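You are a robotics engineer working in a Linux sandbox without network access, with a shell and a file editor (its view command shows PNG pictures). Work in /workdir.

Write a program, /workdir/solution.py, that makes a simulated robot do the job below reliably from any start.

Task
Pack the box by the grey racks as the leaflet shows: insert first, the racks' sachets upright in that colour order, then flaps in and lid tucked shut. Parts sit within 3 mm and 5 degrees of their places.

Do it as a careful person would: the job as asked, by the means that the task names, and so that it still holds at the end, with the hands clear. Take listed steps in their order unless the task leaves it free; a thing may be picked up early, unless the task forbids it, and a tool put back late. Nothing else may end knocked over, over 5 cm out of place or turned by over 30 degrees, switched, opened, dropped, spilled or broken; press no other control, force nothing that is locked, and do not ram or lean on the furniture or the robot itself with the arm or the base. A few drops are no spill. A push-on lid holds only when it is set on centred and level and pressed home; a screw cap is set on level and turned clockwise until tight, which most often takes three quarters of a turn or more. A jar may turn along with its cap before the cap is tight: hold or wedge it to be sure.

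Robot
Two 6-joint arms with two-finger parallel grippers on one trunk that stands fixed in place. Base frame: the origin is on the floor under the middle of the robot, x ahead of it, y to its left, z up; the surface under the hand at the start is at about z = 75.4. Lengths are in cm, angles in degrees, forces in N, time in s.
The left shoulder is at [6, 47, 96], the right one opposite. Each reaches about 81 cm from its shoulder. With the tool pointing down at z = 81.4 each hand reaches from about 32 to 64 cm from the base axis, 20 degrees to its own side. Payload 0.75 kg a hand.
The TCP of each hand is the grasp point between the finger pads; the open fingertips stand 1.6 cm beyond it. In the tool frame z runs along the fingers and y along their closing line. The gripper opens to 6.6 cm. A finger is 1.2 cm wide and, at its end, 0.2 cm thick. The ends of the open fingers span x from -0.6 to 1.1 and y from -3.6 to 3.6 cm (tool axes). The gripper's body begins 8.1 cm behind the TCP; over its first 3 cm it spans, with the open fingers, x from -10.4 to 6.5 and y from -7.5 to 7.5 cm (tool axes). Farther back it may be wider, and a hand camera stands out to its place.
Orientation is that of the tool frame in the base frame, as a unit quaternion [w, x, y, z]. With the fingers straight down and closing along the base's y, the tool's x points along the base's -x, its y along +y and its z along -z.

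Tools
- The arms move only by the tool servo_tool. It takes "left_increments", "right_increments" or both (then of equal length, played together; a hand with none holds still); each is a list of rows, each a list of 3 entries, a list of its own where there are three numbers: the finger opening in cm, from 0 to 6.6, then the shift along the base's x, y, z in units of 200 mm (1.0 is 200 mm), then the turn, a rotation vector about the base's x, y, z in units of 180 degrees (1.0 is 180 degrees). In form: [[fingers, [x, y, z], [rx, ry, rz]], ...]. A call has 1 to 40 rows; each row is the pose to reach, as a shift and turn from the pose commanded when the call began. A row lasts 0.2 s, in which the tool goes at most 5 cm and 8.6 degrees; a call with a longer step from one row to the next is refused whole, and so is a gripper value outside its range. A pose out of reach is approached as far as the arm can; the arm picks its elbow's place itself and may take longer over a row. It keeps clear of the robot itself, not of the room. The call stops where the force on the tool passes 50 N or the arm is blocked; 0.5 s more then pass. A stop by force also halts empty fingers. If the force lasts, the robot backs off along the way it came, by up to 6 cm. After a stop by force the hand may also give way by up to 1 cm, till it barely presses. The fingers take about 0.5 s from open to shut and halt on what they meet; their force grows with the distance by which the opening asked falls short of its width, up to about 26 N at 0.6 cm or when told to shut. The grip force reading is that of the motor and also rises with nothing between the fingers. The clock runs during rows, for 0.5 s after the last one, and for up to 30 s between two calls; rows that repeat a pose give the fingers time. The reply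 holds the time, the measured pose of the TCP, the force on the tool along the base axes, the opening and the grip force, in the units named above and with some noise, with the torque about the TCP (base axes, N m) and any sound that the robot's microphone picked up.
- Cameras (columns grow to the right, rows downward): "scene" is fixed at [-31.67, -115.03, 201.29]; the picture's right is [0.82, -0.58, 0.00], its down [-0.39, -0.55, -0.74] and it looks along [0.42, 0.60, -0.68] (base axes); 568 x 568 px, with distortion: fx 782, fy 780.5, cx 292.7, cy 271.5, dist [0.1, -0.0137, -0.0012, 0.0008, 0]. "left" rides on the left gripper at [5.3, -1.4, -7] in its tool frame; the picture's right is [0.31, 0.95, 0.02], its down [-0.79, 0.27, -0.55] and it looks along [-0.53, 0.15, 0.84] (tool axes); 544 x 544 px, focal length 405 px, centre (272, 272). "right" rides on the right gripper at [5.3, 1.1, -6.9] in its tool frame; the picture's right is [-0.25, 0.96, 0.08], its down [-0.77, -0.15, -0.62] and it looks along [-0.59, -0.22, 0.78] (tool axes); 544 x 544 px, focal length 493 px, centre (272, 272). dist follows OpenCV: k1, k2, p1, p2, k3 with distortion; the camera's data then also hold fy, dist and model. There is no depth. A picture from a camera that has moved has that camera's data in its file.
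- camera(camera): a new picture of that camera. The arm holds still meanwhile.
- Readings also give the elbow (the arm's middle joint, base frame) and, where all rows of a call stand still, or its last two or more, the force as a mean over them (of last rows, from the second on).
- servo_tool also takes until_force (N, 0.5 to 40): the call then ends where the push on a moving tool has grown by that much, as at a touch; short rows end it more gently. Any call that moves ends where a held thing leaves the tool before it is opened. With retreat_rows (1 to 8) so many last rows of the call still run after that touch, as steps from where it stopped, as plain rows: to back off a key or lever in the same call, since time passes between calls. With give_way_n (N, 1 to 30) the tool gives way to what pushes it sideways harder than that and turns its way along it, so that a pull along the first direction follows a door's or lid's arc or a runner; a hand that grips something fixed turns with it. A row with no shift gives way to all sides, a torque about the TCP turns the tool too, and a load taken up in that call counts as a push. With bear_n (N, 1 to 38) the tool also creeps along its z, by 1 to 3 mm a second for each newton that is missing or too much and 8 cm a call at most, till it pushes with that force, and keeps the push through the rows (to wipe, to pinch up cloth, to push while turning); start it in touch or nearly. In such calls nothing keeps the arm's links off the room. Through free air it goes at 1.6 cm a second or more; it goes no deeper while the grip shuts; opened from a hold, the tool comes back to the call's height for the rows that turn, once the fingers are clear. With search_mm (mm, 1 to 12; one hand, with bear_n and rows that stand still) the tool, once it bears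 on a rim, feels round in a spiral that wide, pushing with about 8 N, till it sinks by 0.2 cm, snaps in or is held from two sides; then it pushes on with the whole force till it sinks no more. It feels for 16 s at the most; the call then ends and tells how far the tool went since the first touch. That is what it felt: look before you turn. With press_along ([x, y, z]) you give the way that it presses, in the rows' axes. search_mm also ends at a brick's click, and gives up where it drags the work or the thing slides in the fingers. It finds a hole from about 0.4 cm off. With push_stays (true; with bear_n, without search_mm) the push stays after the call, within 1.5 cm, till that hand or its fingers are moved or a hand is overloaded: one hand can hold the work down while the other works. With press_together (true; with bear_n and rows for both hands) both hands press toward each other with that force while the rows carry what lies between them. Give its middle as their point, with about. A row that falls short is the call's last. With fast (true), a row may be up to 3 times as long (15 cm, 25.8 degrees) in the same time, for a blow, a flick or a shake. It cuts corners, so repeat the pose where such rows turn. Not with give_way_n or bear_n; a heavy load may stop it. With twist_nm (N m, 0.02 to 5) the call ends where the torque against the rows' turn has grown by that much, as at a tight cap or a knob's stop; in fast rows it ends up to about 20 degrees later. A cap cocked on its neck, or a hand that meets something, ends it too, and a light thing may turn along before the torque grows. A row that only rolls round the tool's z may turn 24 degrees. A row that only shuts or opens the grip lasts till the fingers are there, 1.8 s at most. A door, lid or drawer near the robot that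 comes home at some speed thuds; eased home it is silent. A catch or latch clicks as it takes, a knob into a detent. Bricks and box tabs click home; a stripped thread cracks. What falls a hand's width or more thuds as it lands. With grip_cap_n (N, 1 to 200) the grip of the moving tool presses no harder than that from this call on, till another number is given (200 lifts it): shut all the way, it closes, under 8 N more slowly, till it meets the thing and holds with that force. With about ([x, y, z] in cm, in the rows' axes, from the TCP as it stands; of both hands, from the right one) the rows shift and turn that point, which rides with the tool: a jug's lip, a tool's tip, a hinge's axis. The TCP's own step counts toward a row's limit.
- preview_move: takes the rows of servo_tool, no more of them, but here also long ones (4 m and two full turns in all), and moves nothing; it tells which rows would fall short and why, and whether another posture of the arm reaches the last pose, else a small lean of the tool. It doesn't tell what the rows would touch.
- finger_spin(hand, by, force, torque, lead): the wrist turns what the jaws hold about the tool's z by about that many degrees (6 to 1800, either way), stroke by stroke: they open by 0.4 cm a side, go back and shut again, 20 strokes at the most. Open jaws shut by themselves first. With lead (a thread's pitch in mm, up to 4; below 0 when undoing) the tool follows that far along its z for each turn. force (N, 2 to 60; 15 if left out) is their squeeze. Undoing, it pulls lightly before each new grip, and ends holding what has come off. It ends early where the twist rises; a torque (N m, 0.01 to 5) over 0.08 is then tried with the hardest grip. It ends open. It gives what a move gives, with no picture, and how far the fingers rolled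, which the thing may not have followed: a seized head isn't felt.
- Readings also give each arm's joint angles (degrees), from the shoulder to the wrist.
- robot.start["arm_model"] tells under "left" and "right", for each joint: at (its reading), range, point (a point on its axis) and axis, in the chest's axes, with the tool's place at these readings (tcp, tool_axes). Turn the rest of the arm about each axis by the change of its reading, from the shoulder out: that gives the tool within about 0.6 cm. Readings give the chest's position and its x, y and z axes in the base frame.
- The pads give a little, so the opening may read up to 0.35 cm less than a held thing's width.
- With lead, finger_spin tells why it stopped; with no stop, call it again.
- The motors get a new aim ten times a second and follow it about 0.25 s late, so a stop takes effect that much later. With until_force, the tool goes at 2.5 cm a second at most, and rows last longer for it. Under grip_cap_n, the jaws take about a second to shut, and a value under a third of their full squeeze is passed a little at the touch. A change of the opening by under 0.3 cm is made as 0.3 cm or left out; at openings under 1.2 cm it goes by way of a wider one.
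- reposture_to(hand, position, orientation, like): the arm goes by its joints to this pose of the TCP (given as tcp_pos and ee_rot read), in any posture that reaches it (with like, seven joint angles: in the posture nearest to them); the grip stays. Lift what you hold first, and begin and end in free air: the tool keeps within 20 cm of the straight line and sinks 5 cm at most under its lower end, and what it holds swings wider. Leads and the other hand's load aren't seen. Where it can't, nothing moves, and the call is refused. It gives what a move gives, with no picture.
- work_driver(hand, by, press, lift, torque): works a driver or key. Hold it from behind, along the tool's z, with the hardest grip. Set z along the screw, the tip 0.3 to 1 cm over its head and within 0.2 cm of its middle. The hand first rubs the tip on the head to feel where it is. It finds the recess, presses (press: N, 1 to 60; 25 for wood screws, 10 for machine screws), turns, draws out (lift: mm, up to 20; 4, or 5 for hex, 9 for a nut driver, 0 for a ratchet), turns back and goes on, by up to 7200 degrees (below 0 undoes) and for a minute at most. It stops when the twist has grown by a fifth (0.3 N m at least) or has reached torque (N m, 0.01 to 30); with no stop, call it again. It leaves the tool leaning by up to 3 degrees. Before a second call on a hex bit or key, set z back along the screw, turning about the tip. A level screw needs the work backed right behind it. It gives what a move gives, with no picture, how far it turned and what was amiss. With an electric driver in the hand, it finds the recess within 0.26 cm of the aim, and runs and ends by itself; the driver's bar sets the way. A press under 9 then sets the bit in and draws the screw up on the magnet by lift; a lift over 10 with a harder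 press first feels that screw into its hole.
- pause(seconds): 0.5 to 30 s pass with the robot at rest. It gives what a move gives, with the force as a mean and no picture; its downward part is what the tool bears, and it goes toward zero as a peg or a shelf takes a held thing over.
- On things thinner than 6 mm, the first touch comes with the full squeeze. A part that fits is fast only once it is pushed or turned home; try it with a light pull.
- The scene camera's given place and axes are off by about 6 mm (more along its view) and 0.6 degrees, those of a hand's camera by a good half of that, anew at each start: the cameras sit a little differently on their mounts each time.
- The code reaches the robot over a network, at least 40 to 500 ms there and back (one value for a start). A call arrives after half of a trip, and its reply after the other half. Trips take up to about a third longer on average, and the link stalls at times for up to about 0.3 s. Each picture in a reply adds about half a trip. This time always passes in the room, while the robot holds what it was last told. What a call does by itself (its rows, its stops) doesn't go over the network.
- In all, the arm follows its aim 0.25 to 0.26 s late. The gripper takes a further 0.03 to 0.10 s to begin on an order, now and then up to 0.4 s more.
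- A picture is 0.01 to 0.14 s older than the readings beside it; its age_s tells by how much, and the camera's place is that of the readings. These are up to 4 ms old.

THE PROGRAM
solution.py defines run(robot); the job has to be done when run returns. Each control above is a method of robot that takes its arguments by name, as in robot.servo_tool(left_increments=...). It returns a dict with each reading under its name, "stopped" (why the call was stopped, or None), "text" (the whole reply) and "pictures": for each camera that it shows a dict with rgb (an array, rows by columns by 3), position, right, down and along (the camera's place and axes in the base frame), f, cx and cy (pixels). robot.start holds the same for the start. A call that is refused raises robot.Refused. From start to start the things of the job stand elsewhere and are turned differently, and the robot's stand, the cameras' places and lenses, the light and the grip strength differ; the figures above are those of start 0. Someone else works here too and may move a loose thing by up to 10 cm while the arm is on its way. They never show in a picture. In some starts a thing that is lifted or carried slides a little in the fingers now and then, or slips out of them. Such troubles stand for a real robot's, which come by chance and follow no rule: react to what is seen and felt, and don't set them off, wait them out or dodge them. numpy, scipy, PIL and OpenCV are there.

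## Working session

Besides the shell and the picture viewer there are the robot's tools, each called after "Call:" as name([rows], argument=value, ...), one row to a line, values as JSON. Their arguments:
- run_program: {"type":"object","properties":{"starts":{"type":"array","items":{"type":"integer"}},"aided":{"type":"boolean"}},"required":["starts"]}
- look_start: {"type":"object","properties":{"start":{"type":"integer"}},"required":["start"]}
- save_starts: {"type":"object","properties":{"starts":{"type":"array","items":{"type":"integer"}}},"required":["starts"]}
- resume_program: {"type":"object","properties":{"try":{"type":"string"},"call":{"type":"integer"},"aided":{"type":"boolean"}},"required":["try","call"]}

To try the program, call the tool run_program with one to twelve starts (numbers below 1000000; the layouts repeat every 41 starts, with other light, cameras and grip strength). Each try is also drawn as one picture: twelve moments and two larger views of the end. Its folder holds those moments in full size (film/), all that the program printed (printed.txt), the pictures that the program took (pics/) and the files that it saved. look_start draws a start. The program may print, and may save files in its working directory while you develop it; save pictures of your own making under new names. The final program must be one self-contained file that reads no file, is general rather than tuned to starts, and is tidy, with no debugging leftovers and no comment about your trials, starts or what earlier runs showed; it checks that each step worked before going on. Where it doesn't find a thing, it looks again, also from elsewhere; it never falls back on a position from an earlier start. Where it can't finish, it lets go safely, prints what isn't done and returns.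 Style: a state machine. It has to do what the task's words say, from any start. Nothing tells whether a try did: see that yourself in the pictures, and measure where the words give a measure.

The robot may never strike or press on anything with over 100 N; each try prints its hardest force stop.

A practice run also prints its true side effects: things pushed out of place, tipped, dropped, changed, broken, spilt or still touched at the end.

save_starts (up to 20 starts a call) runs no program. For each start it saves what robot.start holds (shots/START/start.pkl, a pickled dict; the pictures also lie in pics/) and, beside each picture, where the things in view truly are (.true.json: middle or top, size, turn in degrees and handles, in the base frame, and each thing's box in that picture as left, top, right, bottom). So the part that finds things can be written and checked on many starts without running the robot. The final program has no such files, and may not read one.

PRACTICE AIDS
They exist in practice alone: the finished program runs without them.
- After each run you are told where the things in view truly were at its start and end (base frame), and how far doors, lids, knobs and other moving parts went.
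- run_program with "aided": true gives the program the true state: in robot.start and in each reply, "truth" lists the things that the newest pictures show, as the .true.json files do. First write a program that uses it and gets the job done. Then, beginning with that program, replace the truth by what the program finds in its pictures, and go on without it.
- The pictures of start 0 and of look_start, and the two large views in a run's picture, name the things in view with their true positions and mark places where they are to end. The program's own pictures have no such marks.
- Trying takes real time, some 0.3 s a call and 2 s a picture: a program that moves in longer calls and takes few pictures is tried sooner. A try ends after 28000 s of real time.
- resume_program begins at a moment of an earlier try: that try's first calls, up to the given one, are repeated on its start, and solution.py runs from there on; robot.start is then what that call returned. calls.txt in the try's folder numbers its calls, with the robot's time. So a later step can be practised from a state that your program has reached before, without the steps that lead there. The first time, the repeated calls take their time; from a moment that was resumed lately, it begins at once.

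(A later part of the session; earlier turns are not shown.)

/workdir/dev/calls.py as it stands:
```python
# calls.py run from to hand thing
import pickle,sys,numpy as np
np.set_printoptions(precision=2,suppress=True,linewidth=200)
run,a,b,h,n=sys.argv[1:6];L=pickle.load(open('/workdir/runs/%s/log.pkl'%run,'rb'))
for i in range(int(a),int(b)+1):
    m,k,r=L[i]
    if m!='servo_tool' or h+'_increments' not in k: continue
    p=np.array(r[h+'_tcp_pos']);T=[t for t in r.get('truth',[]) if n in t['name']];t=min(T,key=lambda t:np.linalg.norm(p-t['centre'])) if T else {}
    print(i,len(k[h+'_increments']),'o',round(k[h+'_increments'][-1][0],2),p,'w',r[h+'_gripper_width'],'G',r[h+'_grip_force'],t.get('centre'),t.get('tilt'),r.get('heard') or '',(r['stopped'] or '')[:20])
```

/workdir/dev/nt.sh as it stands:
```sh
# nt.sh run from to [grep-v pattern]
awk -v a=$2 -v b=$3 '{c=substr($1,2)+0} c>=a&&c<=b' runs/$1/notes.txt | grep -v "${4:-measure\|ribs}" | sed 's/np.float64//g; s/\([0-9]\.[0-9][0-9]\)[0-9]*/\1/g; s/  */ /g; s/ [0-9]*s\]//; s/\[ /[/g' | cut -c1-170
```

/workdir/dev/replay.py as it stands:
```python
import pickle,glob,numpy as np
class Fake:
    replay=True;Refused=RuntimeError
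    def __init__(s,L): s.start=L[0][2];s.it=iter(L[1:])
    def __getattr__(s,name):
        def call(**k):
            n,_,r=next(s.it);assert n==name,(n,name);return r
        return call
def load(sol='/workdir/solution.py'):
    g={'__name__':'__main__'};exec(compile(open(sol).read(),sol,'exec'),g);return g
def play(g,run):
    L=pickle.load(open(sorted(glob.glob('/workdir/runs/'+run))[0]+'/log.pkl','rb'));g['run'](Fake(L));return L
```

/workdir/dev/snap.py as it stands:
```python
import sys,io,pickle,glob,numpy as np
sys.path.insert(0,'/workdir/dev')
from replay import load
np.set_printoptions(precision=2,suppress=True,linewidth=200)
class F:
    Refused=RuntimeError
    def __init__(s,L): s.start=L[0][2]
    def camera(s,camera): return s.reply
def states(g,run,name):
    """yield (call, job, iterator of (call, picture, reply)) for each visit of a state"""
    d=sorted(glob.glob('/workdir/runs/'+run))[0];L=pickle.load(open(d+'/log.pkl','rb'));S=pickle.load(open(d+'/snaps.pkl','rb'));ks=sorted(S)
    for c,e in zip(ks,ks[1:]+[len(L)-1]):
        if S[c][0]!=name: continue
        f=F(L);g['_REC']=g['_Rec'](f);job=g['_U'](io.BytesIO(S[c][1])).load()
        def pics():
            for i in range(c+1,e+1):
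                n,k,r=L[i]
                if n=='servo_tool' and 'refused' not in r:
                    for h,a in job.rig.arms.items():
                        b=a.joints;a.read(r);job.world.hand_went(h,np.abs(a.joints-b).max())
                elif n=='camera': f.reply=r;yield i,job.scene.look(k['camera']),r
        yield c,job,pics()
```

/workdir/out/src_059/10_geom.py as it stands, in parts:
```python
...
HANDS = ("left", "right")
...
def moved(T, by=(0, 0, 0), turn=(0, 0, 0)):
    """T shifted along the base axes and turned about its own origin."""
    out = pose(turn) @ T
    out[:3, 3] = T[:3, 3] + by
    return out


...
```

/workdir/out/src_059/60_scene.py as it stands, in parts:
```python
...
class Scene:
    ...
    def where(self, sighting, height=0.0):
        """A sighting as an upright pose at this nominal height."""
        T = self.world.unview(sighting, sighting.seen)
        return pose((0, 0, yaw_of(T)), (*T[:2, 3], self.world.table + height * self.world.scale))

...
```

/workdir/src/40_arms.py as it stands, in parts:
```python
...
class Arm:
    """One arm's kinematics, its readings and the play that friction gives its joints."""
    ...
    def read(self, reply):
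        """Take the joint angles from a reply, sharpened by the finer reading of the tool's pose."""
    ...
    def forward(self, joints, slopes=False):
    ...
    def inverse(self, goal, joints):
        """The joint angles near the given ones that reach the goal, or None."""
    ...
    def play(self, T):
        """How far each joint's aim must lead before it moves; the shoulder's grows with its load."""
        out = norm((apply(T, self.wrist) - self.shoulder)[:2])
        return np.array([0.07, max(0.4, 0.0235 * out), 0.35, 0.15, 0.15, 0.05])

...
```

View /workdir/out/m.png

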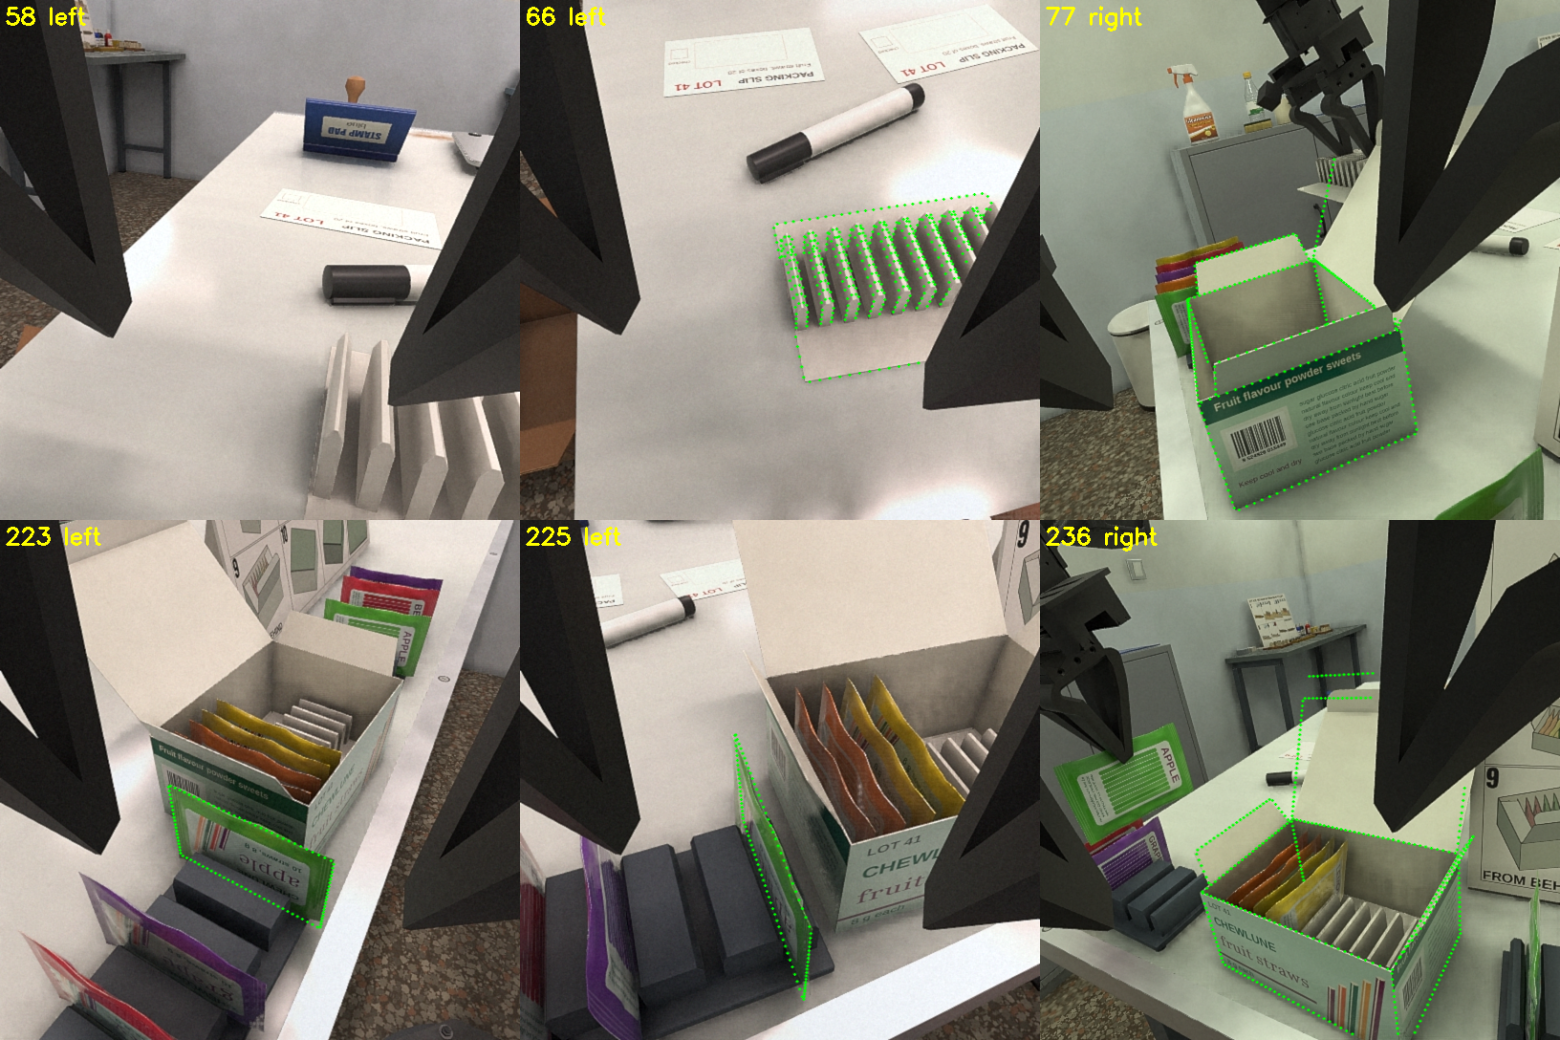

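```bash
cd /workdir && sed -n 1,47p src/50_plan.py; awk '/^def box_grip/,/^class Closing/' src/50_plan.py; awk '/^class Planner/,0' src/50_plan.py; cat dev/plantest.py
```

```text
# ---------------------------------------------------------------- keeping clear
# What moves is a set of balls (x, y, z, radius); what stands is a list of rounded blocks.

FINGER_BALLS = np.array([[0.27, 0.2, 1.2, 0.5], [0.1, 0.5, 0, 0.9], [0, 0.9, -1.8, 1.5], [0, 1.5, -4.5, 2.2]])
BODY_BALLS = np.array([[0, 5.5, -9.5, 2.4], [0, -5.5, -9.5, 2.4], [0, 2, -9.3, 2.8], [0, -2, -9.3, 2.8],
                       [5.8, 0, -8.2, 2.9], [0, 0, -13.5, 4], [0, 0, -19, 4.5], [-5, 0, -12, 2.8], [-8.2, 0, -10.8, 3.1]])
PITCHES = range(20, 60, 5)
TUCK_OPENING, TUCK_AIM = 4.6, -4.77


def block(T, low, high, radius=0.0):
    return inv(T @ shift(*np.add(low, high) / 2)), np.subtract(high, low) / 2, radius


def placed(T, balls):
    return np.column_stack([apply(T, balls[:, :3]), balls[:, 3]])


def balls_at(points, radius=0.0):
    return np.insert(points, 3, radius, axis=1)


def hand_balls(opening):
    fingers = FINGER_BALLS + [0, opening / 2, 0, 0]
    return np.vstack([BODY_BALLS, fingers, fingers * [1, -1, 1, 1]])


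def clearance(balls, blocks):
    """The least distance from the balls to the blocks; leading axes of balls stand for separate cases."""
    least = np.full(balls.shape[:-2], np.inf)
    for to_block, half, radius in blocks:
        out = np.abs(apply(to_block, balls[..., :3])) - half
        distance = norm(np.maximum(out, 0)) + np.minimum(out.max(-1), 0) - radius
        least = np.minimum(least, (distance - balls[..., 3]).min(-1))
    return least


def lack(value, wanted):
    return np.maximum(wanted - value, 0) ** 2


def scaled(T, scale):
    return moved(T, (scale - 1) * T[:3, 3])


def box_grip(box, scale, hand, filled, above=0.0):
    """The tool pose that pinches the box's front wall, or a flap if sachets leave no room behind the wall."""
    if filled:
        flap = box @ shift(0, SIDE[hand] * BOX_Y * scale, BOX_Z * scale) @ rot_x(SIDE[hand] * (90 - FLAP_OPEN))
        return tips_at(flap, 0, 25, -1 - above)
    return tips_at(box @ shift(-5.15 * scale, SIDE[hand], BOX_Z * scale), -90 * SIDE[hand], 20, 2 - above)


class Closing:
class Planner:
    """Chooses where the box should stand, how it gets there and how steeply each part is held."""

    SLIDE_COST = 6

    def __init__(self, scene):
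        self.arms, self.scale, self.leaflet = scene.rig.arms, scene.world.scale, scene.leaflet_block()
        self.solid, self.standing = (scene.part_blocks(headroom) + [self.leaflet] for headroom in (0, 9))
        self.front = min(scene.where(rack)[0, 3] for rack in scene.racks.values()) - 4
        self.filled = any(sachet.status == "packed" for sachet in scene.sachets)

    def strain(self, hand, poses, blocks):
        """How badly these tool poses lack reach or room."""
        reach = min(self.arms[hand].slack_in_reach(T) for T in poses)
        room = clearance(np.vstack([placed(T, BODY_BALLS) for T in poses]), blocks)
        return 3 * lack(reach, 2.5) + 100 * lack(reach, 0.8) + 2 * lack(room, 2.0)

    def pitch_for(self, hand, source, target, box):
        """The best pitch for taking a part from source to target, and its cost."""
        blocks = [self.leaflet, lid_block(box, self.scale)]
        costs = [self.strain(hand, [tips_at(T, 0, pitch, depth) for T in (source, target) for depth in (1, -9)], blocks)
                 + ((pitch - 20) / 18) ** 2 for pitch in PITCHES]
        return PITCHES[np.argmin(costs)], min(costs)

    def backstop_yaw(self, box):
        """The more the fingers come from behind, the less the box can wedge them upward."""
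        closing, best = Closing(box, self.scale), min(-108, -90 - yaw_of(box))
        return min(np.arange(best, -65, 4), key=lambda yaw: ((yaw - best) / 40) ** 2
                   + self.strain("left", [closing.backstop(yaw, 4)], [self.leaflet]))

    def slide(self, box, goal, hands):
        """The hand and the poses by which the box is best slid to the goal, and the cost."""
        by, turn = gap(box, goal)
        outline, options = box_balls(self.scale), []
        wanted = min(1.5, clearance(placed(box, outline), self.solid))
        for x, y, part in itertools.product((0.5, 0, 1), (0.5, 0, 1), (0.5, 0, 1)):
            route = [box, moved(box, by * [x, y, 0], part * turn), goal]
            way = along(route, 2)
            room = clearance(np.array([placed(T, outline) for T in way]), self.solid).min()
            options.append((3 * lack(room, wanted) + 100 * lack(room, wanted - 1.3) + 0.02 * len(way), route, way))
            if room >= wanted:
                break
        cost, route, way = min(options, key=lambda option: option[0])
        grips = {hand: [box_grip(T, self.scale, hand, self.filled) for T in [box @ shift(z=5)] + way] for hand in hands}
        strain, _, hand = min((self.strain(hand, grips[hand], [self.leaflet]), -SIDE[hand] * box[1, 3], hand) for hand in hands)
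        return hand, route[1:], cost + strain

    def work_cost(self, box, stages):
        """How awkward the work is with the box here. Later stages cost at most what sliding it once more does.

        Each stage lists moves (hand, source, target in the box); closing the box follows as the last."""
        costs = [[self.pitch_for(hand, source, box @ target, box)[1] for hand, source, target in moves] for moves in stages]
        closing = sum(self.strain(hand, poses, [self.leaflet]) for hand, poses in Closing(box, self.scale).extremes().items())
        now, *later = [max(each) + 0.1 * sum(each) for each in costs] + [0.5 * closing]
        return now + np.minimum(later, self.SLIDE_COST + 3).sum()

    def standing_cost(self, outlines):
        room = clearance(outlines, self.standing)
        return (2 * lack(room, 1.8) + 100 * lack(room, 0.5) + 0.2 * lack(clearance(outlines, [self.leaflet]), 4)
                + 0.5 * lack(outlines[..., 0].min(-1), self.front))

    def candidates(self, box, moves):
        """Poses for the box that have room and seem within reach, the likeliest first, each with its cost so far."""
        tools = [(hand, tips_at(target, 0, 35, -9)) for hand, _, target in moves]
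        tools = tools or [(hand, T) for hand, poses in Closing(np.eye(4), self.scale).extremes().items() for T in poses]
        spots, found = lattice(np.arange(28, 58), np.arange(-16, 25), box[2, 3]), []
        for yaw in range(-60, 76, 5):
            cost = self.standing_cost(placed(rot_z(yaw), box_balls(self.scale)) + balls_at(spots)[:, None])
            cost += (yaw / 35) ** 2 + 0.03 * norm(spots - box[:3, 3])
            slacks = [arm.span - norm(spots - arm.shoulder + apply(rot_z(yaw) @ T, arm.wrist))
                      for arm, T in ((self.arms[hand], T) for hand, T in tools)]
            guess = cost + 0.4 * lack(np.min(slacks, axis=0), 4.5)
            found += [(guess[i], cost[i], pose((0, 0, yaw), spots[i])) for i in np.argsort(guess)[[0, 1, 3, 6, 10, 16, 25]]]
        return [item[1:] for item in sorted(found, key=lambda item: item[0])[:70]]

    def place_for(self, box, stages, hands, gain):
        """The hand and the route that bring the box to a good place, or None if that doesn't gain so much."""
        least = min(self.standing_cost(placed(box, box_balls(self.scale))), 10) + (yaw_of(box) / 35) ** 2
        least, best = least + self.work_cost(box, stages) - gain, None
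        for cost, goal in self.candidates(box, sum(stages, [])) if least > 0 else ():
            if cost < least:
                cost += self.work_cost(goal, stages)
            if cost < least:
                hand, route, more = self.slide(box, goal, hands)
                if cost + more < least:
                    least, best = cost + more, (hand, route)
        return best
exec(open('/workdir/dev/fake.py').read())
def one(s):
    J=fakejob(s)
    if not J: return
    Sc=J.scene;out='%d (%.0f %.0f %.0f)'%(s,*Sc.box[:2,3],yaw_of(Sc.box));odd=False
    for stage in range(3):
        P=Planner(Sc);B=Sc.box;r=P.place_for(B,J.stages(),HANDS,6 if stage else 1)
        if r: J.world.put('box',r[1][-1],.1);G=Sc.box;sl=P.slide(B,G,HANDS)[2];out+=' %s>(%.0f %.0f %.0f) room%.1f way%.1f sl%.0f'%(r[0][0],*G[:2,3],yaw_of(G),clearance(placed(G,box_balls(P.scale)),P.standing),min(clearance(placed(T,box_balls(P.scale)),P.solid) for T in along([B]+r[1])),sl);odd|=stage>0 or sl>1
        G=Sc.box;st=J.stages()
        c=max(P.pitch_for(h,a,G@t,G)[1] for h,a,t in st[0]) if st else P.work_cost(G,[]);out+=' %s%.1f'%('ISC'[stage],c);odd|=c>2.5
        Sc.known.discard('insert')
        if stage==1:
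            for sa in Sc.sachets: sa.status='packed'
    return out*bool(odd)
print(*filter(None,Pool(2).map(one,list(map(int,sys.argv[1:])) or range(40))),sep='\n')
```

```bash
cd /workdir && sh dev/nt.sh 060_start215 398 421 ribs | cut -c1-150; python3 dev/calls.py 060_start215 410 420 left grape | cut -c1-170; grep -n -A20 "^def top_edge" src/30_vision.py | cut -d- -f2-
```

```text
[399 sight 0.38 [-0. -0.08 0. -0. -0. -1. ]
[402 settle l 0 [0.02 -0.04 0.03]
[403 pitch 50 width 0.20
[405 == aim_sachet 8 left
[407 measure box right FAIL -> [38.54 -6. -8.09] z 75.13 k 1.00
[407 measure box right 0.83 247 [0.03 -0.07 -0.02 0.02 0.13 -0.14] -> [38.55 -6.01 -8.1 ] z 75.12 k 1.00
[409 settle l 0 [0.05 0.01 0.05]
[410 measure box right FAIL -> [38.55 -6.01 -8.1 ] z 75.12 k 1.00
[410 measure box right 0.80 184 [-0.03 -0.03 -0.01 0.07 0.07 0. ] -> [38.55 -6.01 -8.1 ] z 75.12 k 1.00
[410 held 0.57 0.79 [0.07 0.02 -0.58 -0.24 -2.28 -0.28]
[410 HANG [-0.2 -0.19 0.25] bot [-0.46 -0.64] top [-0.15 0.02]
[412 measure box right FAIL -> [38.55 -6.01 -8.1 ] z 75.12 k 1.00
[412 measure box right 0.88 135 [-0.03 -0.01 0.02 -0.02 -0.07 -0.08] -> [38.54 -6.01 -8.13] z 75.13 k 1.00
[412 held 0.71 0.77 [-0.01 -0.1 0.21 0.13 0.88 0.38]
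[412 HANG [-0.11 -0.15 0.24] bot [-0.39 -0.54] top [-0.15 0.1 ]
[412 == set_sachet 8 left
[414 settle l 0 [0.01 -0.06 -0.16]
[414 HANG [-0.09 -0.12 0.17] bot [-0.29] top [-0.22 -0.08 0.24]
[415 settle l 0 [-0.06 0.04 0.17]
[415 TRACE low ctl [-0.02 -0.21 0.29] roll 2 true [-0.07 -0.1 3.82 nan] prev [0.04 nan] [38.5, -6.2, 78.2] -98.00 0
[416 == release_sachet 8 left
[419 TRACE test ctl [-0.1 0.09 1.65] roll 3 true [-0.12 0.03 3.52 nan] prev [0.09 6.78] [38.6, -5.8, 78.2] -95.00 0
[420 == check_sachet 8 left
413 5 o 0.0 [37.24 -9.38 85.77] w 0.2 G 10.1 [37.7, -10.8, 83.3] None  
414 3 o 0.0 [37.37 -9.46 83.85] w 0.2 G 10.3 [37.8, -10.9, 81.3] None  
415 5 o 0.0 [37.35 -9.29 81.23] w 0.2 G 10.4 [37.8, -10.7, 78.7] None  
417 3 o 0.9 [37.27 -9.14 80.76] w 0.81 G 0.0 [37.8, -10.6, 78.2] None  
418 3 o 0.9 [37.26 -9.   82.35] w 0.81 G 0.2 [37.8, -10.6, 78.2] None  
419 3 o 0.0 [37.27 -9.02 82.59] w 0.0 G 20.5 [38.1, -10.1, 78.4] None  
420 3 o 1.8 [37.33 -9.38 86.89] w 1.8 G 0.1 [38.0, -9.7, 82.7] None  
289:def top_edge(picture, hue, T):
    """How far to the side of T a sachet's top edge lies, seen edge-on from above, and how clear it is."""
    image = cv2.GaussianBlur(picture.tint(hue), (0, 0), 0.05 * picture.focal / norm(T[:3, 3]))
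    xs = np.linspace(-3.6, 4.2, 40)
    score = patch_score(picture, [(image, lattice(xs, [-0.06, 0.06], -0.2), 1), (image, lattice(xs, [-0.3, 0.3], -0.2), -0.7)])
    changes, scores = scan(score, T @ shift(y=-0.6), (0, 1.25, 0, 0, 0, 3), 0.02, 1)
    return changes[0][1] - 0.6, scores[0]


def side_edges(picture, hue, T):
    """How far along its length from T a sachet lies, by the upper part of its two ends; None if that isn't clear."""
    image, ends = picture.tone(hue, T), []
    full = np.percentile(picture.at(image, picture.project(apply(T, SACHET_BORDER))), 75)
    image = np.sqrt(np.clip(image / (full + 1e-3), 0, 1))
    for end in (1, -1):
        inner, outer = (lattice(end * (SACHET_X + side * np.array([0.05, 0.1, 0.15])), 0, np.linspace(-1, -0.1, 10))
                        for side in (-1, 1))
        changes, scores = scan(patch_score(picture, [(image, inner, 1), (image, outer, -1)]), T, (0.56, 0, 0, 0, 0, 0), 0.02, 1)
        if scores[0] > 0.15:
            ends.append(changes[0][0])
    return np.mean(ends) if len(ends) == 2 and np.ptp(ends) < 0.4 else None
```

```bash
cd /workdir && cat dev/tk.sh; grep -h plan runs/060_start208/notes.txt; sh dev/nt.sh 060_start208 444 505 "measure\|SACHETS\|settle" | sed 's/flaps.*//' | cut -c1-175
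```

```text
for r in runs/$1*; do echo $r; awk '/== tuck_lid/{p=1} /== press_lid/{p=0} p' $r/notes.txt | grep "TELL r\|UNDER\|TRUE lid\|TROUBLE\|SACHETS\|TUCK" | sed 's/ flaps.*//; s/  */ /g; s/UNDER \[[^]]*\]/UNDER/; s/ [0-9]*s\]//; s/TELL r //;s/\.00 / /g;s/ w .* lean//' | cut -c1-${2:-130}; done
[39 64s]   plan left [37. 10.] 35.00
[447 TEXT heard: thud
[447 TELL r [-3.22 -5.5 6.95] lid 115.40 b 38.00 w 0.00 G 0.10 lean -123 [37.6, 9.8, 78.2] -53.00 0 thud 
[448 TELL l [-1.16 6.58 8.44] lid 74.30 b 38.00 w 6.56 G 0.10 lean 28 [37.6, 9.8, 78.2] -53.00 0 
[449 TEXT heard: thud
[449 TELL l [-1.05 6.52 6.88] lid 70.80 b 38.00 w 6.52 G 0.20 lean 28 [37.6, 9.8, 78.2] -52.00 0 thud 
[450 TELL l [-0.9 6.46 6.91] lid 63.50 b 38.00 w 5.84 G 0.00 lean 34 [37.6, 9.8, 78.2] -53.00 0 
[451 TELL l [-0.66 6.51 6.92] lid 55.40 b 38.00 w 4.88 G 0.10 lean 37 [37.6, 9.8, 78.2] -53.00 0 
[452 TELL l [-0.45 6.5 6.99] lid 43.60 b 22.10 w 3.84 G 3.80 lean 37 [37.6, 9.8, 78.2] -52.00 0 
[453 TELL l [-0.38 6.5 6.89] lid 45.80 b 41.20 w 4.00 G 0.10 lean 37 [37.6, 9.7, 78.2] -52.00 0 
[454 TELL r [-1.93 -3.65 12.22] lid 35.00 b 42.10 w 0.00 G 0.10 lean -126 [37.5, 9.4, 78.2] -51.00 0 
[455 TELL l [-0.45 10.92 8. ] lid 34.50 b 42.10 w 4.12 G 0.10 lean 37 [37.5, 9.6, 78.2] -52.00 0 
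[456 TELL l [-0.63 17.81 14.1 ] lid 34.50 b 42.10 w 4.12 G 0.00 lean 7 [37.5, 9.6, 78.2] -52.00 0 
[457 TELL r [-2.09 -3.92 7.59] lid 3.60 b 42.10 w 0.00 G 0.10 lean -125 [37.5, 9.6, 78.2] -52.00 0 
[458 TELL r [-2. -3.71 13.73] lid 22.80 b 42.10 w 0.00 G 0.10 lean -125 [37.5, 9.6, 78.2] -52.00 0 
[458 == check_lid
[463 lid 22 0.73 out 0.80
[463 TRUE lid 22.80 b 42.10
[463 == tuck_lid
[469 TELL l [5.74 -2.63 5.59] lid 23.40 b 42.10 w 0.00 G 0.10 lean 0 [36.5, 9.1, 78.2] -56.00 0 
[470 TELL r [-7.32 -2.71 8.6 ] lid 14.10 b 42.10 w 4.48 G 0.10 lean 6 [36.5, 9.1, 78.2] -56.00 0 
[471 UNDER [0.91 0.91 0.92 0.92 0.92 0.91 0.91 0.91 0.63 0.88 0.83 0.83 0.83 0.81 0.81] 0.92 [-1.09 -0.07 -3.46] near [-7.31 -3.19 8.44] angle 13.47 W 4.48
[471 TRUE lid 14.10 b 42.10
[473 TELL r [-5.52 -1.67 7.54] lid 5.40 b 44.80 w 4.52 G 0.10 lean 11 [36.5, 9.1, 78.2] -56.00 0 
[474 TELL l [5.69 -2.63 5.59] lid 5.40 b 44.80 w 0.00 G 0.10 lean 0 [36.5, 9.1, 78.2] -56.00 0 
[475 TELL r [-5.05 -1.61 7.35] lid 2.50 b 43.60 w 4.52 G 1.30 lean 7 [36.6, 9.3, 78.2] -57.00 0 
[476 UNDER [0.72 0.61 0.82 0.83 0.59 0.63 0.62 0.62 0.62 0.62 0.59 0.6 0.59 0.63 0.62] 0.83 [-0.98 -0.31 -4.64] near [-4.97 -1.4 7.42] angle 7.31 W 4.52
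[476 TRUE lid 2.50 b 43.60
[477 TELL r [-5.19 -2.41 6.99] lid 1.20 b 41.30 w 4.48 G 0.40 lean 3 [36.6, 9.1, 78.2] -56.00 0 
[478 TELL r [-7.57 -2.34 15.27] lid 14.10 b 41.30 w 4.48 G 0.10 lean 6 [36.5, 9.1, 78.2] -56.00 0 
[479 TELL l [7.42 7.31 10.87] lid 14.30 b 41.30 w 0.00 G 0.10 lean -1 [36.5, 9.1, 78.2] -56.00 0 
[479 == check_lid
[484 lid 14 0.72 out 0.78
[484 TRUE lid 14.30 b 41.30
[484 == tuck_lid
[490 TELL l [5.67 -2.85 5.55] lid 14.50 b 41.30 w 0.00 G 0.10 lean 0 [35.5, 8.7, 78.2] -59.00 0 
[491 TELL r [-7.34 -2.65 8.82] lid 14.50 b 41.20 w 4.48 G 0.10 lean 6 [35.5, 8.7, 78.2] -59.00 0 
[492 UNDER [0.91 0.91 0.91 0.91 0.91 0.91 0.91 0.91 0.69 0.87 0.87 0.87 0.86 0.84 0.85] 0.91 [-1.01 -0.13 -3.06] near [-7.31 -3.28 8.71] angle 14.32 W 4.48
[492 TRUE lid 14.50 b 41.20
[494 TELL r [-5.29 -1.55 7.67] lid 5.20 b 44.30 w 4.52 G 1.10 lean 11 [35.5, 8.8, 78.2] -60.00 0 
[495 TELL l [5.69 -2.74 5.48] lid 5.20 b 44.30 w 0.00 G 0.10 lean 0 [35.5, 8.8, 78.2] -60.00 0 
[496 TELL r [-5.12 -1.64 7.33] lid 2.40 b 43.20 w 4.52 G 1.20 lean 7 [35.6, 8.9, 78.2] -60.00 0 
[497 UNDER [0.79 0.8 0.81 0.81 0.81 0.65 0.58 0.64 0.66 0.64 0.66 0.61 0.66 0.66 0.62] 0.81 [-0.96 -0.22 -3.61] near [-4.99 -1.53 7.3 ] angle 5.93 W 4.52
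[497 TRUE lid 2.40 b 43.10
[498 TELL r [-5.16 -2.36 7.09] lid 1.20 b 41.60 w 4.48 G 0.00 lean 4 [35.6, 8.8, 78.2] -59.00 0 
[499 TELL r [-7.65 -2.37 15.32] lid 12.50 b 41.40 w 4.48 G 0.00 lean 6 [35.5, 8.8, 78.2] -59.00 0 
[500 TELL l [7.64 6.99 10.84] lid 13.00 b 41.40 w 0.00 G 0.10 lean 0 [35.5, 8.7, 78.2] -59.00 0 
[500 == check_lid
[505 lid 12 0.72 out 0.79
[505 TRUE lid 13.00 b 41.40
[505 == tuck_lid
```

```bash
cd /workdir && cat > dev/tk.py <<'EOF'
import sys,glob,re
for d in sorted(sum((glob.glob('/workdir/runs/'+a+'*') for a in sys.argv[1:]),[])):
    N=open(d+'/notes.txt').read()
    for n,part in enumerate(re.split(r'== tuck_lid',N)[1:4]):
        part=part.split('==')[0];o=[]
        for l in part.split('\n'):
            m=re.search(r'TELL r \[(.*?)\] lid (\S+) b (\S+)',l)
            if m: x=[float(v) for v in m[1].split()];o.append('%.1f/%.1f L%.0f b%.0f'%(-x[0],x[2],float(m[2]),float(m[3])))
        print(d.split('start')[1],re.search(r'\[(\d+) ',part)[1],' | '.join(o))
EOF
python3 dev/tk.py 060 059_start96 058
```

```text
135 5 7.0/9.0 L16 b39 | 4.7/8.3 L19 b77 | 4.1/8.1 L17 b102 | 4.3/7.7 L11 b94 | 4.2/7.3 L8 b98 | 4.4/6.9 L-0 b90 | 5.5/10.3 L0 b90
96 538 7.7/8.6 L15 b39 | 5.3/7.9 L18 b84 | 4.9/7.6 L14 b98 | 5.0/7.3 L10 b94 | 4.9/7.0 L7 b98 | 5.0/7.2 L6 b94 | 8.1/14.6 L9 b95
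205 444 7.6/8.8 L15 b42 | 5.4/8.0 L17 b79 | 4.9/7.6 L13 b100 | 5.0/7.5 L11 b97 | 5.0/7.0 L5 b94 | 5.2/6.8 L1 b91 | 8.0/14.8 L1 b91
206 507 7.5/8.6 L14 b40 | 5.4/8.1 L17 b78 | 4.7/7.8 L14 b104 | 4.8/7.3 L9 b98 | 4.9/7.4 L7 b95 | 7.8/14.7 L5 b94
207 518 8.0/8.9 L16 b36 | 5.5/7.9 L18 b75 | 4.8/7.6 L14 b102 | 5.0/7.1 L8 b97 | 5.1/6.9 L2 b92 | 7.9/14.8 L2 b92
208 468 7.3/8.6 L14 b42 | 5.5/7.5 L5 b45 | 5.0/7.3 L2 b44 | 5.2/7.0 L1 b41 | 7.6/15.3 L14 b41
208 489 7.3/8.8 L14 b41 | 5.3/7.7 L5 b44 | 5.1/7.3 L2 b43 | 5.2/7.1 L1 b42 | 7.7/15.3 L12 b41
208 510 7.3/10.6 L13 b41 | 5.1/7.4 L3 b42 | 5.1/7.3 L2 b42 | 5.1/7.1 L1 b39 | 6.3/15.2 L18 b38
209 536 8.6/9.0 L16 b39 | 6.2/7.8 L15 b75 | 5.4/7.5 L11 b98 | 5.5/7.1 L6 b94 | 5.6/7.3 L6 b94 | 8.0/15.3 L5 b94
210 491 6.0/9.0 L20 b37 | 4.9/7.9 L18 b73 | 4.3/7.9 L18 b93 | 4.5/6.9 L6 b78 | 4.8/6.8 L2 b36 | 7.4/15.3 L25 b36
210 515 6.1/8.9 L19 b36 | 4.7/7.9 L19 b77 | 4.5/7.6 L14 b90 | 4.4/7.3 L10 b86 | 4.1/7.5 L11 b102 | 4.2/7.0 L8 b98 | 4.3/7.3 L9 b96 | 6.8/15.3 L25 b42
210 554 6.4/8.9 L18 b42 | 4.8/7.6 L15 b78 | 4.3/7.7 L16 b97 | 4.3/7.3 L10 b93 | 4.2/7.3 L10 b95 | 4.2/6.7 L5 b94 | 4.4/6.7 L0 b91 | 6.6/14.7 L0 b91
211 683 7.7/8.8 L15 b36 | 5.4/7.8 L17 b73 | 4.8/7.5 L12 b96 | 4.7/7.0 L6 b96 | 4.8/7.2 L5 b94 | 7.4/14.8 L5 b94
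212 449 7.1/8.9 L14 b38 | 4.8/8.3 L17 b80 | 4.1/8.0 L14 b102 | 4.2/7.7 L10 b98 | 4.3/7.2 L5 b94 | 4.5/7.1 L2 b92 | 7.3/14.9 L0 b90
213 551 7.9/8.8 L14 b40 | 5.1/7.9 L17 b80 | 4.3/7.9 L18 b101 | 4.9/7.1 L8 b80 | 5.2/6.9 L2 b36 | 7.7/14.8 L18 b36
213 577 8.1/8.7 L13 b36 | 5.0/7.9 L16 b82 | 4.3/7.9 L18 b104 | 4.6/7.3 L10 b99 | 4.6/6.9 L7 b96 | 4.9/6.8 L1 b91 | 7.5/14.6 L-0 b90
214 445 8.0/8.4 L13 b42 | 5.0/8.0 L19 b84 | 4.5/7.9 L17 b104 | 4.8/7.3 L10 b96 | 4.6/7.1 L8 b101 | 4.8/7.0 L4 b93 | 7.8/14.6 L3 b93
216 477 7.5/8.8 L13 b35 | 5.2/8.0 L15 b69 | 3.9/7.9 L15 b110 | 4.5/7.0 L5 b94 | 4.5/7.1 L2 b92 | 7.4/14.8 L2 b92
```

```bash
cd /workdir && for s in 213 210; do grep -E "UNDER|TRUE lid|== tuck|TROUBLE" runs/060_start$s/notes.txt | sed 's/UNDER \[[^]]*\]/U/; s/  */ /g; s/ [0-9]*s\]//' | tr '\n' '~' | sed 's/~\[[0-9]* TRUE//g' | tr '~' '\n'; done; grep -A3 "== tuck_lid" runs/060_start208/notes.txt | grep -c TIGHT;  sh dev/nt.sh 060_start208 505 514 "measure\|SACHETS" | cut -c1-120
```

```text
[107 TROUBLE the fingers missed the insert's ribs lid 25.40 b 40.10
[546 == tuck_lid
[554 U 0.90 [-0.22 -0.08 -1.46] near [-8.16 1.22 8.65] angle 14.71 W 4.49 lid 14.20 b 40.00
[560 U 0.93 [-0.07 0.08 0.26] near [-4.57 2.45 7.67] angle 18.63 W 4.58 lid 18.10 b 101.40
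[562 U 0.93 [-0.08 0.04 0.27] near [-4.82 2.48 7.54] angle 17.87 W 4.96 lid 16.90 b 93.60
[564 U 0.88 [-0.14 -0.03 -0.35] near [-5.01 1.7 6.94] angle 7.26 W 4.96 lid 7.50 b 79.70 lid 18.30 b 36.40
[572 == tuck_lid
[580 U 0.90 [-0.28 -0.04 -0.97] near [-8.33 1.39 8.5 ] angle 13.55 W 4.52 lid 13.00 b 36.40
[586 U 0.92 [-0.04 -0.08 1.2 ] near [-4.63 2.24 7.76] angle 16.91 W 4.58 lid 17.50 b 103.80
[588 U 0.93 [-0.03 -0.07 1.3 ] near [-4.9 2.29 7.66] angle 16.30 W 4.93 lid 16.70 b 95.80
[590 U 0.92 [-0.26 -0.02 -0.8 ] near [-4.58 2.03 7.62] angle 16.58 W 4.73 lid 16.70 b 102.10
[592 U 0.92 [-0.11 0.01 1.08] near [-4.86 2.47 7.45] angle 15.26 W 5.05 lid 15.20 b 96.80
[594 U 0.93 [-0.13 -0.03 1.83] near [-4.79 1.96 7.16] angle 10.26 W 4.90 lid 10.30 b 98.60
[596 U 0.93 [-0.04 -0.04 2.78] near [-4.85 1.9 6.76] angle 6.63 W 4.90 lid 7.10 b 95.40 lid -0.00 b 90.10 lid -0.00 b 90.10
[480 TROUBLE the box has moved lid 31.20 b 36.90
[491 == tuck_lid
[499 U 0.91 [-1.86 0.09 -5.79] near [-6.33 -2.31 8.82] angle 21.98 W 4.52 lid 20.10 b 37.00
[505 U 0.93 [-1.54 0.02 -6.42] near [-4.86 -2.11 7.8 ] angle 19.21 W 4.56 lid 18.00 b 93.00
[507 U 0.89 [-1.74 -0.02 -3.04] near [-4.86 -2.04 6.77] angle 6.90 W 4.56 lid 5.40 b 77.10 lid 25.00 b 36.50
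[515 == tuck_lid
[523 U 0.91 [-1.44 0.06 -4.26] near [-6.51 -2.52 8.7 ] angle 19.94 W 4.52 lid 18.70 b 36.50
[529 U 0.92 [-1.05 -0. -4.84] near [-5.1 -2.18 7.48] angle 13.63 W 4.56 lid 12.80 b 88.80
[531 U 0.93 [-1.13 0.01 -4.47] near [-4.93 -2.08 7.32] angle 11.67 W 4.28 lid 11.70 b 92.70
[533 U 0.92 [-1.04 -0.01 -4.68] near [-5.07 -2.12 7.16] angle 9.79 W 4.62 lid 9.50 b 85.60
[535 U 0.90 [-0.82 0.03 -4.82] near [-5.08 -2.34 7.19] angle 8.89 W 4.32 lid 9.70 b 86.70
[537 U 0.90 [-0.88 -0.15 -5.45] near [-4.65 -1.88 7.54] angle 12.95 W 4.69 lid 10.90 b 102.20
[539 U 0.89 [-0.89 -0.14 -5.31] near [-4.75 -1.66 7.53] angle 13.46 W 5.03 lid 11.00 b 97.70
[541 U 0.93 [-0.93 0.01 -3.63] near [-4.81 -2.12 6.92] angle 8.34 W 5.03 lid 8.40 b 97.60 lid 25.10 b 41.70
[549 == tuck_lid
[557 U 0.93 [-0.91 -0.08 -3.76] near [-7.17 -2.78 8.85] angle 17.76 W 4.52 lid 18.10 b 41.70
[563 U 0.91 [-0.75 0.04 -4.57] near [-4.88 -1.26 7.5 ] angle 15.42 W 4.56 lid 14.80 b 96.70
[565 U 0.93 [-0.76 0.04 -5.32] near [-4.88 -1.37 7.16] angle 9.86 W 4.56 lid 10.20 b 92.90
[567 U 0.93 [-0.71 0.02 -4.59] near [-4.87 -1.29 7.14] angle 9.84 W 4.59 lid 10.20 b 94.80
[569 U 0.93 [-0.81 0.04 -4.29] near [-4.81 -1.54 6.56] angle 4.15 W 4.56 lid 4.80 b 94.00 lid 0.40 b 90.40 lid -0.00 b 89.90
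0
[505 lid 12 0.72 out 0.79
[505 TRUE lid 13.00 b 41.40
[505 == tuck_lid
[510 settle l 0 [0.03 0.08 0.15]
[511 TELL l [5.65 -2.91 5.66] lid 13.30 b 41.40 w 0.04 G 0.00 lean 0 [34.6, 8.5, 78.2] -62.00 0 flaps 4.90 5.00
[512 TELL r [-7.28 -2.63 10.55] lid 13.30 b 41.40 w 4.48 G 0.10 lean 8 [34.6, 8.5, 78.2] -62.00 0 flaps 4.90 5.00
[513 UNDER [0.45 0.56 0.56 0.57 0.57 0.59 0.6 0.64 0.64 0.64 0.53 0.53 0.55 0.53 0.51] 0.64 [-0.15 -0.22 -2.79] near [-8
[513 TRUE lid 13.30 b 41.40
[514 settle r 0 [-0.03 0.24 1.78]
```

```bash
cd /workdir && python3 - <<'EOF'
import pickle
L=pickle.load(open('runs/060_start208/log.pkl','rb'))
for c in (491,507,511,512,514,515,516): r=L[c][2];print(c,r['right_tcp_pos'],r['right_wrist_force'],r['right_joint angles'],len(L[c][1].get('right_increments',[])))
print(L[0][2]['arm_model']['right']['range'])
EOF
sh dev/nt.sh 060_start213 54 125 "measure box\|SACHETS\|ribs\|search" | cut -c1-130 | head -60
```

```text
491 [32.22, 3.42, 84.91] [4.1, 2.7, 5.6] [51.9, 40.4, 0.0, 77.2, 41.6, 52.4, -96.1] 12
507 [35.0, 1.06, 91.7] [13.4, 12.9, -0.8] [48.2, 33.1, 0.0, 76.4, 38.0, 58.1, -89.7] 0
511 [34.99, 1.06, 91.71] [12.6, 13.5, -0.3] [48.2, 33.1, 0.0, 76.4, 38.0, 58.1, -89.7] 0
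512 [31.04, 3.41, 86.8] [2.8, 2.0, 5.3] [53.4, 35.4, 0.0, 83.0, 42.5, 47.3, -94.6] 11
514 [31.94, 3.99, 86.06] [-8.8, -12.7, 2.2] [53.4, 37.2, 0.0, 81.1, 41.8, 46.0, -92.6] 5
515 [32.07, 4.11, 84.37] [2.5, 2.9, 4.7] [53.3, 39.5, 0.0, 80.3, 42.5, 45.8, -91.5] 5
516 [32.93, 5.03, 83.77] [-14.3, -15.0, 3.7] [53.5, 40.7, 0.0, 79.9, 44.1, 41.8, -97.3] 8
[[-175.0, 175.0], [-104.0, 70.0], [0.0, 0.0], [2.0, 178.0], [-175.0, 175.0], [-105.0, 126.0], [-175.0, 175.0]]
[54 == take_insert
[56 measure insert left 0.86 607 [0.08 -0.03 0.13 0.19 -0.02 0.09] -> [49.99 18.5 -2.61] z 75.39 k 1.00
[58 measure insert left 0.89 485 [-0.04 0.13 -0.03 0.23 0.07 0.14] -> [49.97 18.55 -2.37] z 75.40 k 1.00
[60 settle l 0 [0.03 -0.07 -0. ]
[61 settle l 0 [-0.1 0.11 -0.09]
[62 width 5.68 5.67 pitch 25
[63 == set_insert
[67 settle l 0 [0.1 0.13 -0.06]
[68 held left 0.83 [0.09 0.07 0.04 -0.11 -0.67 -0.08]
[69 held right 0.87 [0.02 -0.02 0.03 0.13 0.03 -0.01]
[69 CMP insert mine [0.19 0.22 10.83] true-mine [-0. 0. 0.02]
[70 settle l 0 [-0.16 0.02 -0.2 ]
[71 held left 0.83 [-0.02 0.01 -0.03 -0.24 -0.05 0.02]
[72 held right 0.88 [0.02 0.02 0.05 0.03 0.28 0.02]
[72 CMP insert mine [-0.17 0.06 8.94] true-mine [-0.04 0.02 0.01]
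[74 settle l 0 [-0.16 0.15 -0.22]
[75 settle l 1 [-0.17 0.04 0.29]
[76 settle l 2 [-0.02 0.14 0.08]
[77 settle l 3 [0.08 -0.14 0.01]
[78 settle l 4 [0.17 0.3 0.11]
[79 settle l 5 [0.13 0.11 -0.12]
[81 settle l 0 [0.32 -0.21 1.62]
[82 settle l 1 [0.49 -0.37 1.53]
[83 RELIFT 9.00 3.57
[84 == return_insert
[89 RELIFT 1.20 0.74
[92 == seek_insert
[97 == take_insert
[99 measure insert left 0.85 611 [0.04 -0. 0.1 0.11 -0.07 0.13] -> [50.64 18.67 -3.77] z 75.38 k 1.00
[101 measure insert left 0.89 495 [-0.04 0.08 0. 0.08 0.01 0.08] -> [50.62 18.7 -3.67] z 75.39 k 1.00
[103 settle l 0 [-0.02 0.1 -0.03]
[104 settle l 0 [0.18 0.14 0.77]
[105 settle l 1 [0.41 -0.15 0.75]
[106 width 5.16 5.67 pitch 25
[107 == recover
[113 == place_box
[113 == take_insert
[115 measure insert left 0.86 607 [0.17 -0.43 0.07 -0.1 -0.11 -0.53] -> [50.73 18.53 -3.83] z 75.38 k 1.00
[117 measure insert left 0.89 502 [0.07 -0.24 -0.01 0.12 -0.09 -0.3 ] -> [50.71 18.48 -3.96] z 75.38 k 1.00
[119 settle l 0 [0.02 0.01 -0.03]
[120 settle l 0 [0.2 -0.15 0.27]
[121 settle l 1 [0.14 0.11 -0.14]
[122 settle l 2 [0.24 0.11 0.04]
[123 width 5.68 5.67 pitch 25
[124 == set_insert
```

```bash
cd /workdir/dev && cat > an44.py <<'EOF'
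from snap import *
g=load();globals().update({k:v for k,v in g.items() if not k.startswith('__')})
# dead-reckoned lead minus friction-edge lead, call by call
for run in sys.argv[1:]:
  L=pickle.load(open('/workdir/runs/'+run+'/log.pkl','rb'))
  for h in HANDS:
    a=Arm(L[0][2],h);qc=a.joints.copy();E=[];carry=np.zeros(6)
    for i,(n,k,r) in enumerate(L):
        if n!='servo_tool' or h+'_increments' not in k or 'refused' in r: continue
        C=a.forward(qc);Q=[qc]
        for row in k[h+'_increments']:
            q=a.inverse(moved(C,np.multiply(row[1],20),np.multiply(row[2],180)),Q[-1]);Q.append(Q[-1] if q is None else q)
        Q=np.array(Q);a.read(r);p=a.play(a.reading);b=Q[-1]-a.joints
        lo,hi=Q[0]-p,Q[0]+p
        for q in Q: lo,hi=np.clip(lo,q-p,q+p),np.clip(hi,q-p,q+p)
        known=hi-lo<.01;est=Q[-1]-lo;e=np.where(known,b-est,0);qc=Q[-1]-e
        if known[1]: E.append((i,e[1],est[1],np.abs(np.diff(Q[-5:,1])).max()))
    E=np.array(E)[2:];e=E[:,1];big=np.where(np.abs(e[:-1])>.6)[0]
    print(run,h,len(e),'mad %.2f'%(1.48*np.median(np.abs(e))),'lag1 %.2f'%np.corrcoef(e[1:],e[:-1])[0,1],' '.join('%d:%.1f'%(E[j,0],e[j]) for j in big))
EOF
python3 an44.py 060_start208 060_start213 060_start216
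```

```text
060_start208 left 165 mad 0.48 lag1 -0.01 26:-0.8 41:-1.5 52:-1.1 63:-0.7 66:-0.6 94:-0.7 98:-0.8 279:-0.6 283:-1.5 299:-0.9 302:1.2 310:-0.6 314:-1.5 328:-0.9 333:1.2 341:-0.6 345:-1.5 350:0.8 362:-1.0 422:-1.0 434:2.0 438:-1.0 441:-1.8 466:-0.9 480:-1.1 487:-0.8 501:-1.1 508:-1.1 523:-1.1 544:0.6 545:-1.2 552:-0.7 567:-1.0 574:-0.8
060_start208 right 159 mad 0.47 lag1 0.24 17:-1.3 25:-1.1 40:-1.2 64:-1.6 129:-0.9 145:-1.7 148:-2.7 159:-1.2 164:-0.8 197:0.7 207:-2.3 222:-0.7 227:0.8 237:-1.8 252:-0.6 267:-2.4 270:-2.7 281:-0.9 348:-0.8 366:1.0 378:-1.1 383:0.9 393:-2.2 396:-4.3 400:0.9 421:-0.6 425:-1.4 427:-2.0 430:-2.4 454:-0.6 460:-0.6 462:-0.8 470:0.7 481:-0.6
060_start213 left 168 mad 0.56 lag1 0.13 26:-0.6 30:-0.9 40:-1.2 73:-0.8 83:-0.8 87:0.9 89:-0.8 94:-1.4 100:0.6 105:1.7 108:-1.6 114:-0.6 116:0.7 124:-0.8 145:-0.7 171:-0.6 174:-0.9 176:-1.8 207:-2.3 211:0.7 238:-2.4 241:-1.7 318:-0.8 333:-4.9 336:-1.8 352:-0.7 368:0.7 376:-0.7 380:-0.6 396:-2.9 399:-1.7 415:-0.9 430:-1.4 463:-1.7 479:-0.9 496:-2.9 499:0.7 502:0.6 503:-0.9 506:-2.2 511:0.6 517:-0.9 521:-0.9 524:-2.4 527:-1.4 542:-1.5 549:-1.1 550:-0.7 568:-1.1 575:-0.9 576:-0.6 600:-1.1
060_start213 right 165 mad 0.46 lag1 0.00 14:-0.8 17:-0.9 25:-0.8 41:-1.9 49:-0.8 52:-1.7 64:-0.9 85:-0.9 158:-0.6 179:-0.8 210:-0.8 268:-0.6 271:-0.8 273:-3.1 276:-2.7 282:-1.1 286:0.7 294:0.7 297:-0.7 302:-3.7 305:-1.2 345:-0.9 364:-3.2 367:-0.9 384:-1.0 422:-0.8 427:-2.1 431:1.6 443:-0.8 455:-0.7 460:-1.9 464:1.7 472:-0.9 476:-0.7 492:-1.2 495:-1.1 504:-0.8 512:-0.8 515:0.9 522:-1.0 541:-0.9 559:0.6 566:-1.1 598:-0.8 606:0.9 607:-1.0
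060_start216 left 152 mad 0.50 lag1 0.14 28:-0.8 39:-1.1 50:-2.3 64:-0.6 73:-0.6 80:-0.8 81:-0.6 83:1.0 95:-0.7 100:0.7 114:-1.5 117:-1.4 145:-1.2 148:-1.2 164:-0.7 189:-0.7 193:-0.8 198:0.6 209:-1.4 212:-1.6 248:-0.7 258:-0.9 268:-1.0 273:-2.0 276:-1.3 308:0.8 317:-0.7 321:-0.7 332:-1.2 337:-3.5 340:-1.3 392:0.6 398:-0.9 400:-2.3 403:-1.3 420:-1.0 440:-2.4 443:0.6 447:-0.8 450:-2.6 453:-0.6 468:-1.1 475:-1.7 494:-1.5
060_start216 right 130 mad 0.51 lag1 0.03 15:-2.1 23:-0.6 36:-0.9 38:-1.5 62:-1.1 157:-0.8 161:-2.0 166:1.7 172:-0.6 177:-1.6 180:-1.9 196:-0.7 225:-0.9 231:0.7 242:-3.1 245:-0.9 256:-0.8 294:-0.7 296:0.8 299:-0.8 304:-2.7 307:-1.9 369:-1.6 372:-1.0 413:-0.8 431:-1.0 436:-1.2 439:-1.9 448:-0.8 469:-0.8 492:-0.9 500:1.4 501:-1.3 505:0.6
```

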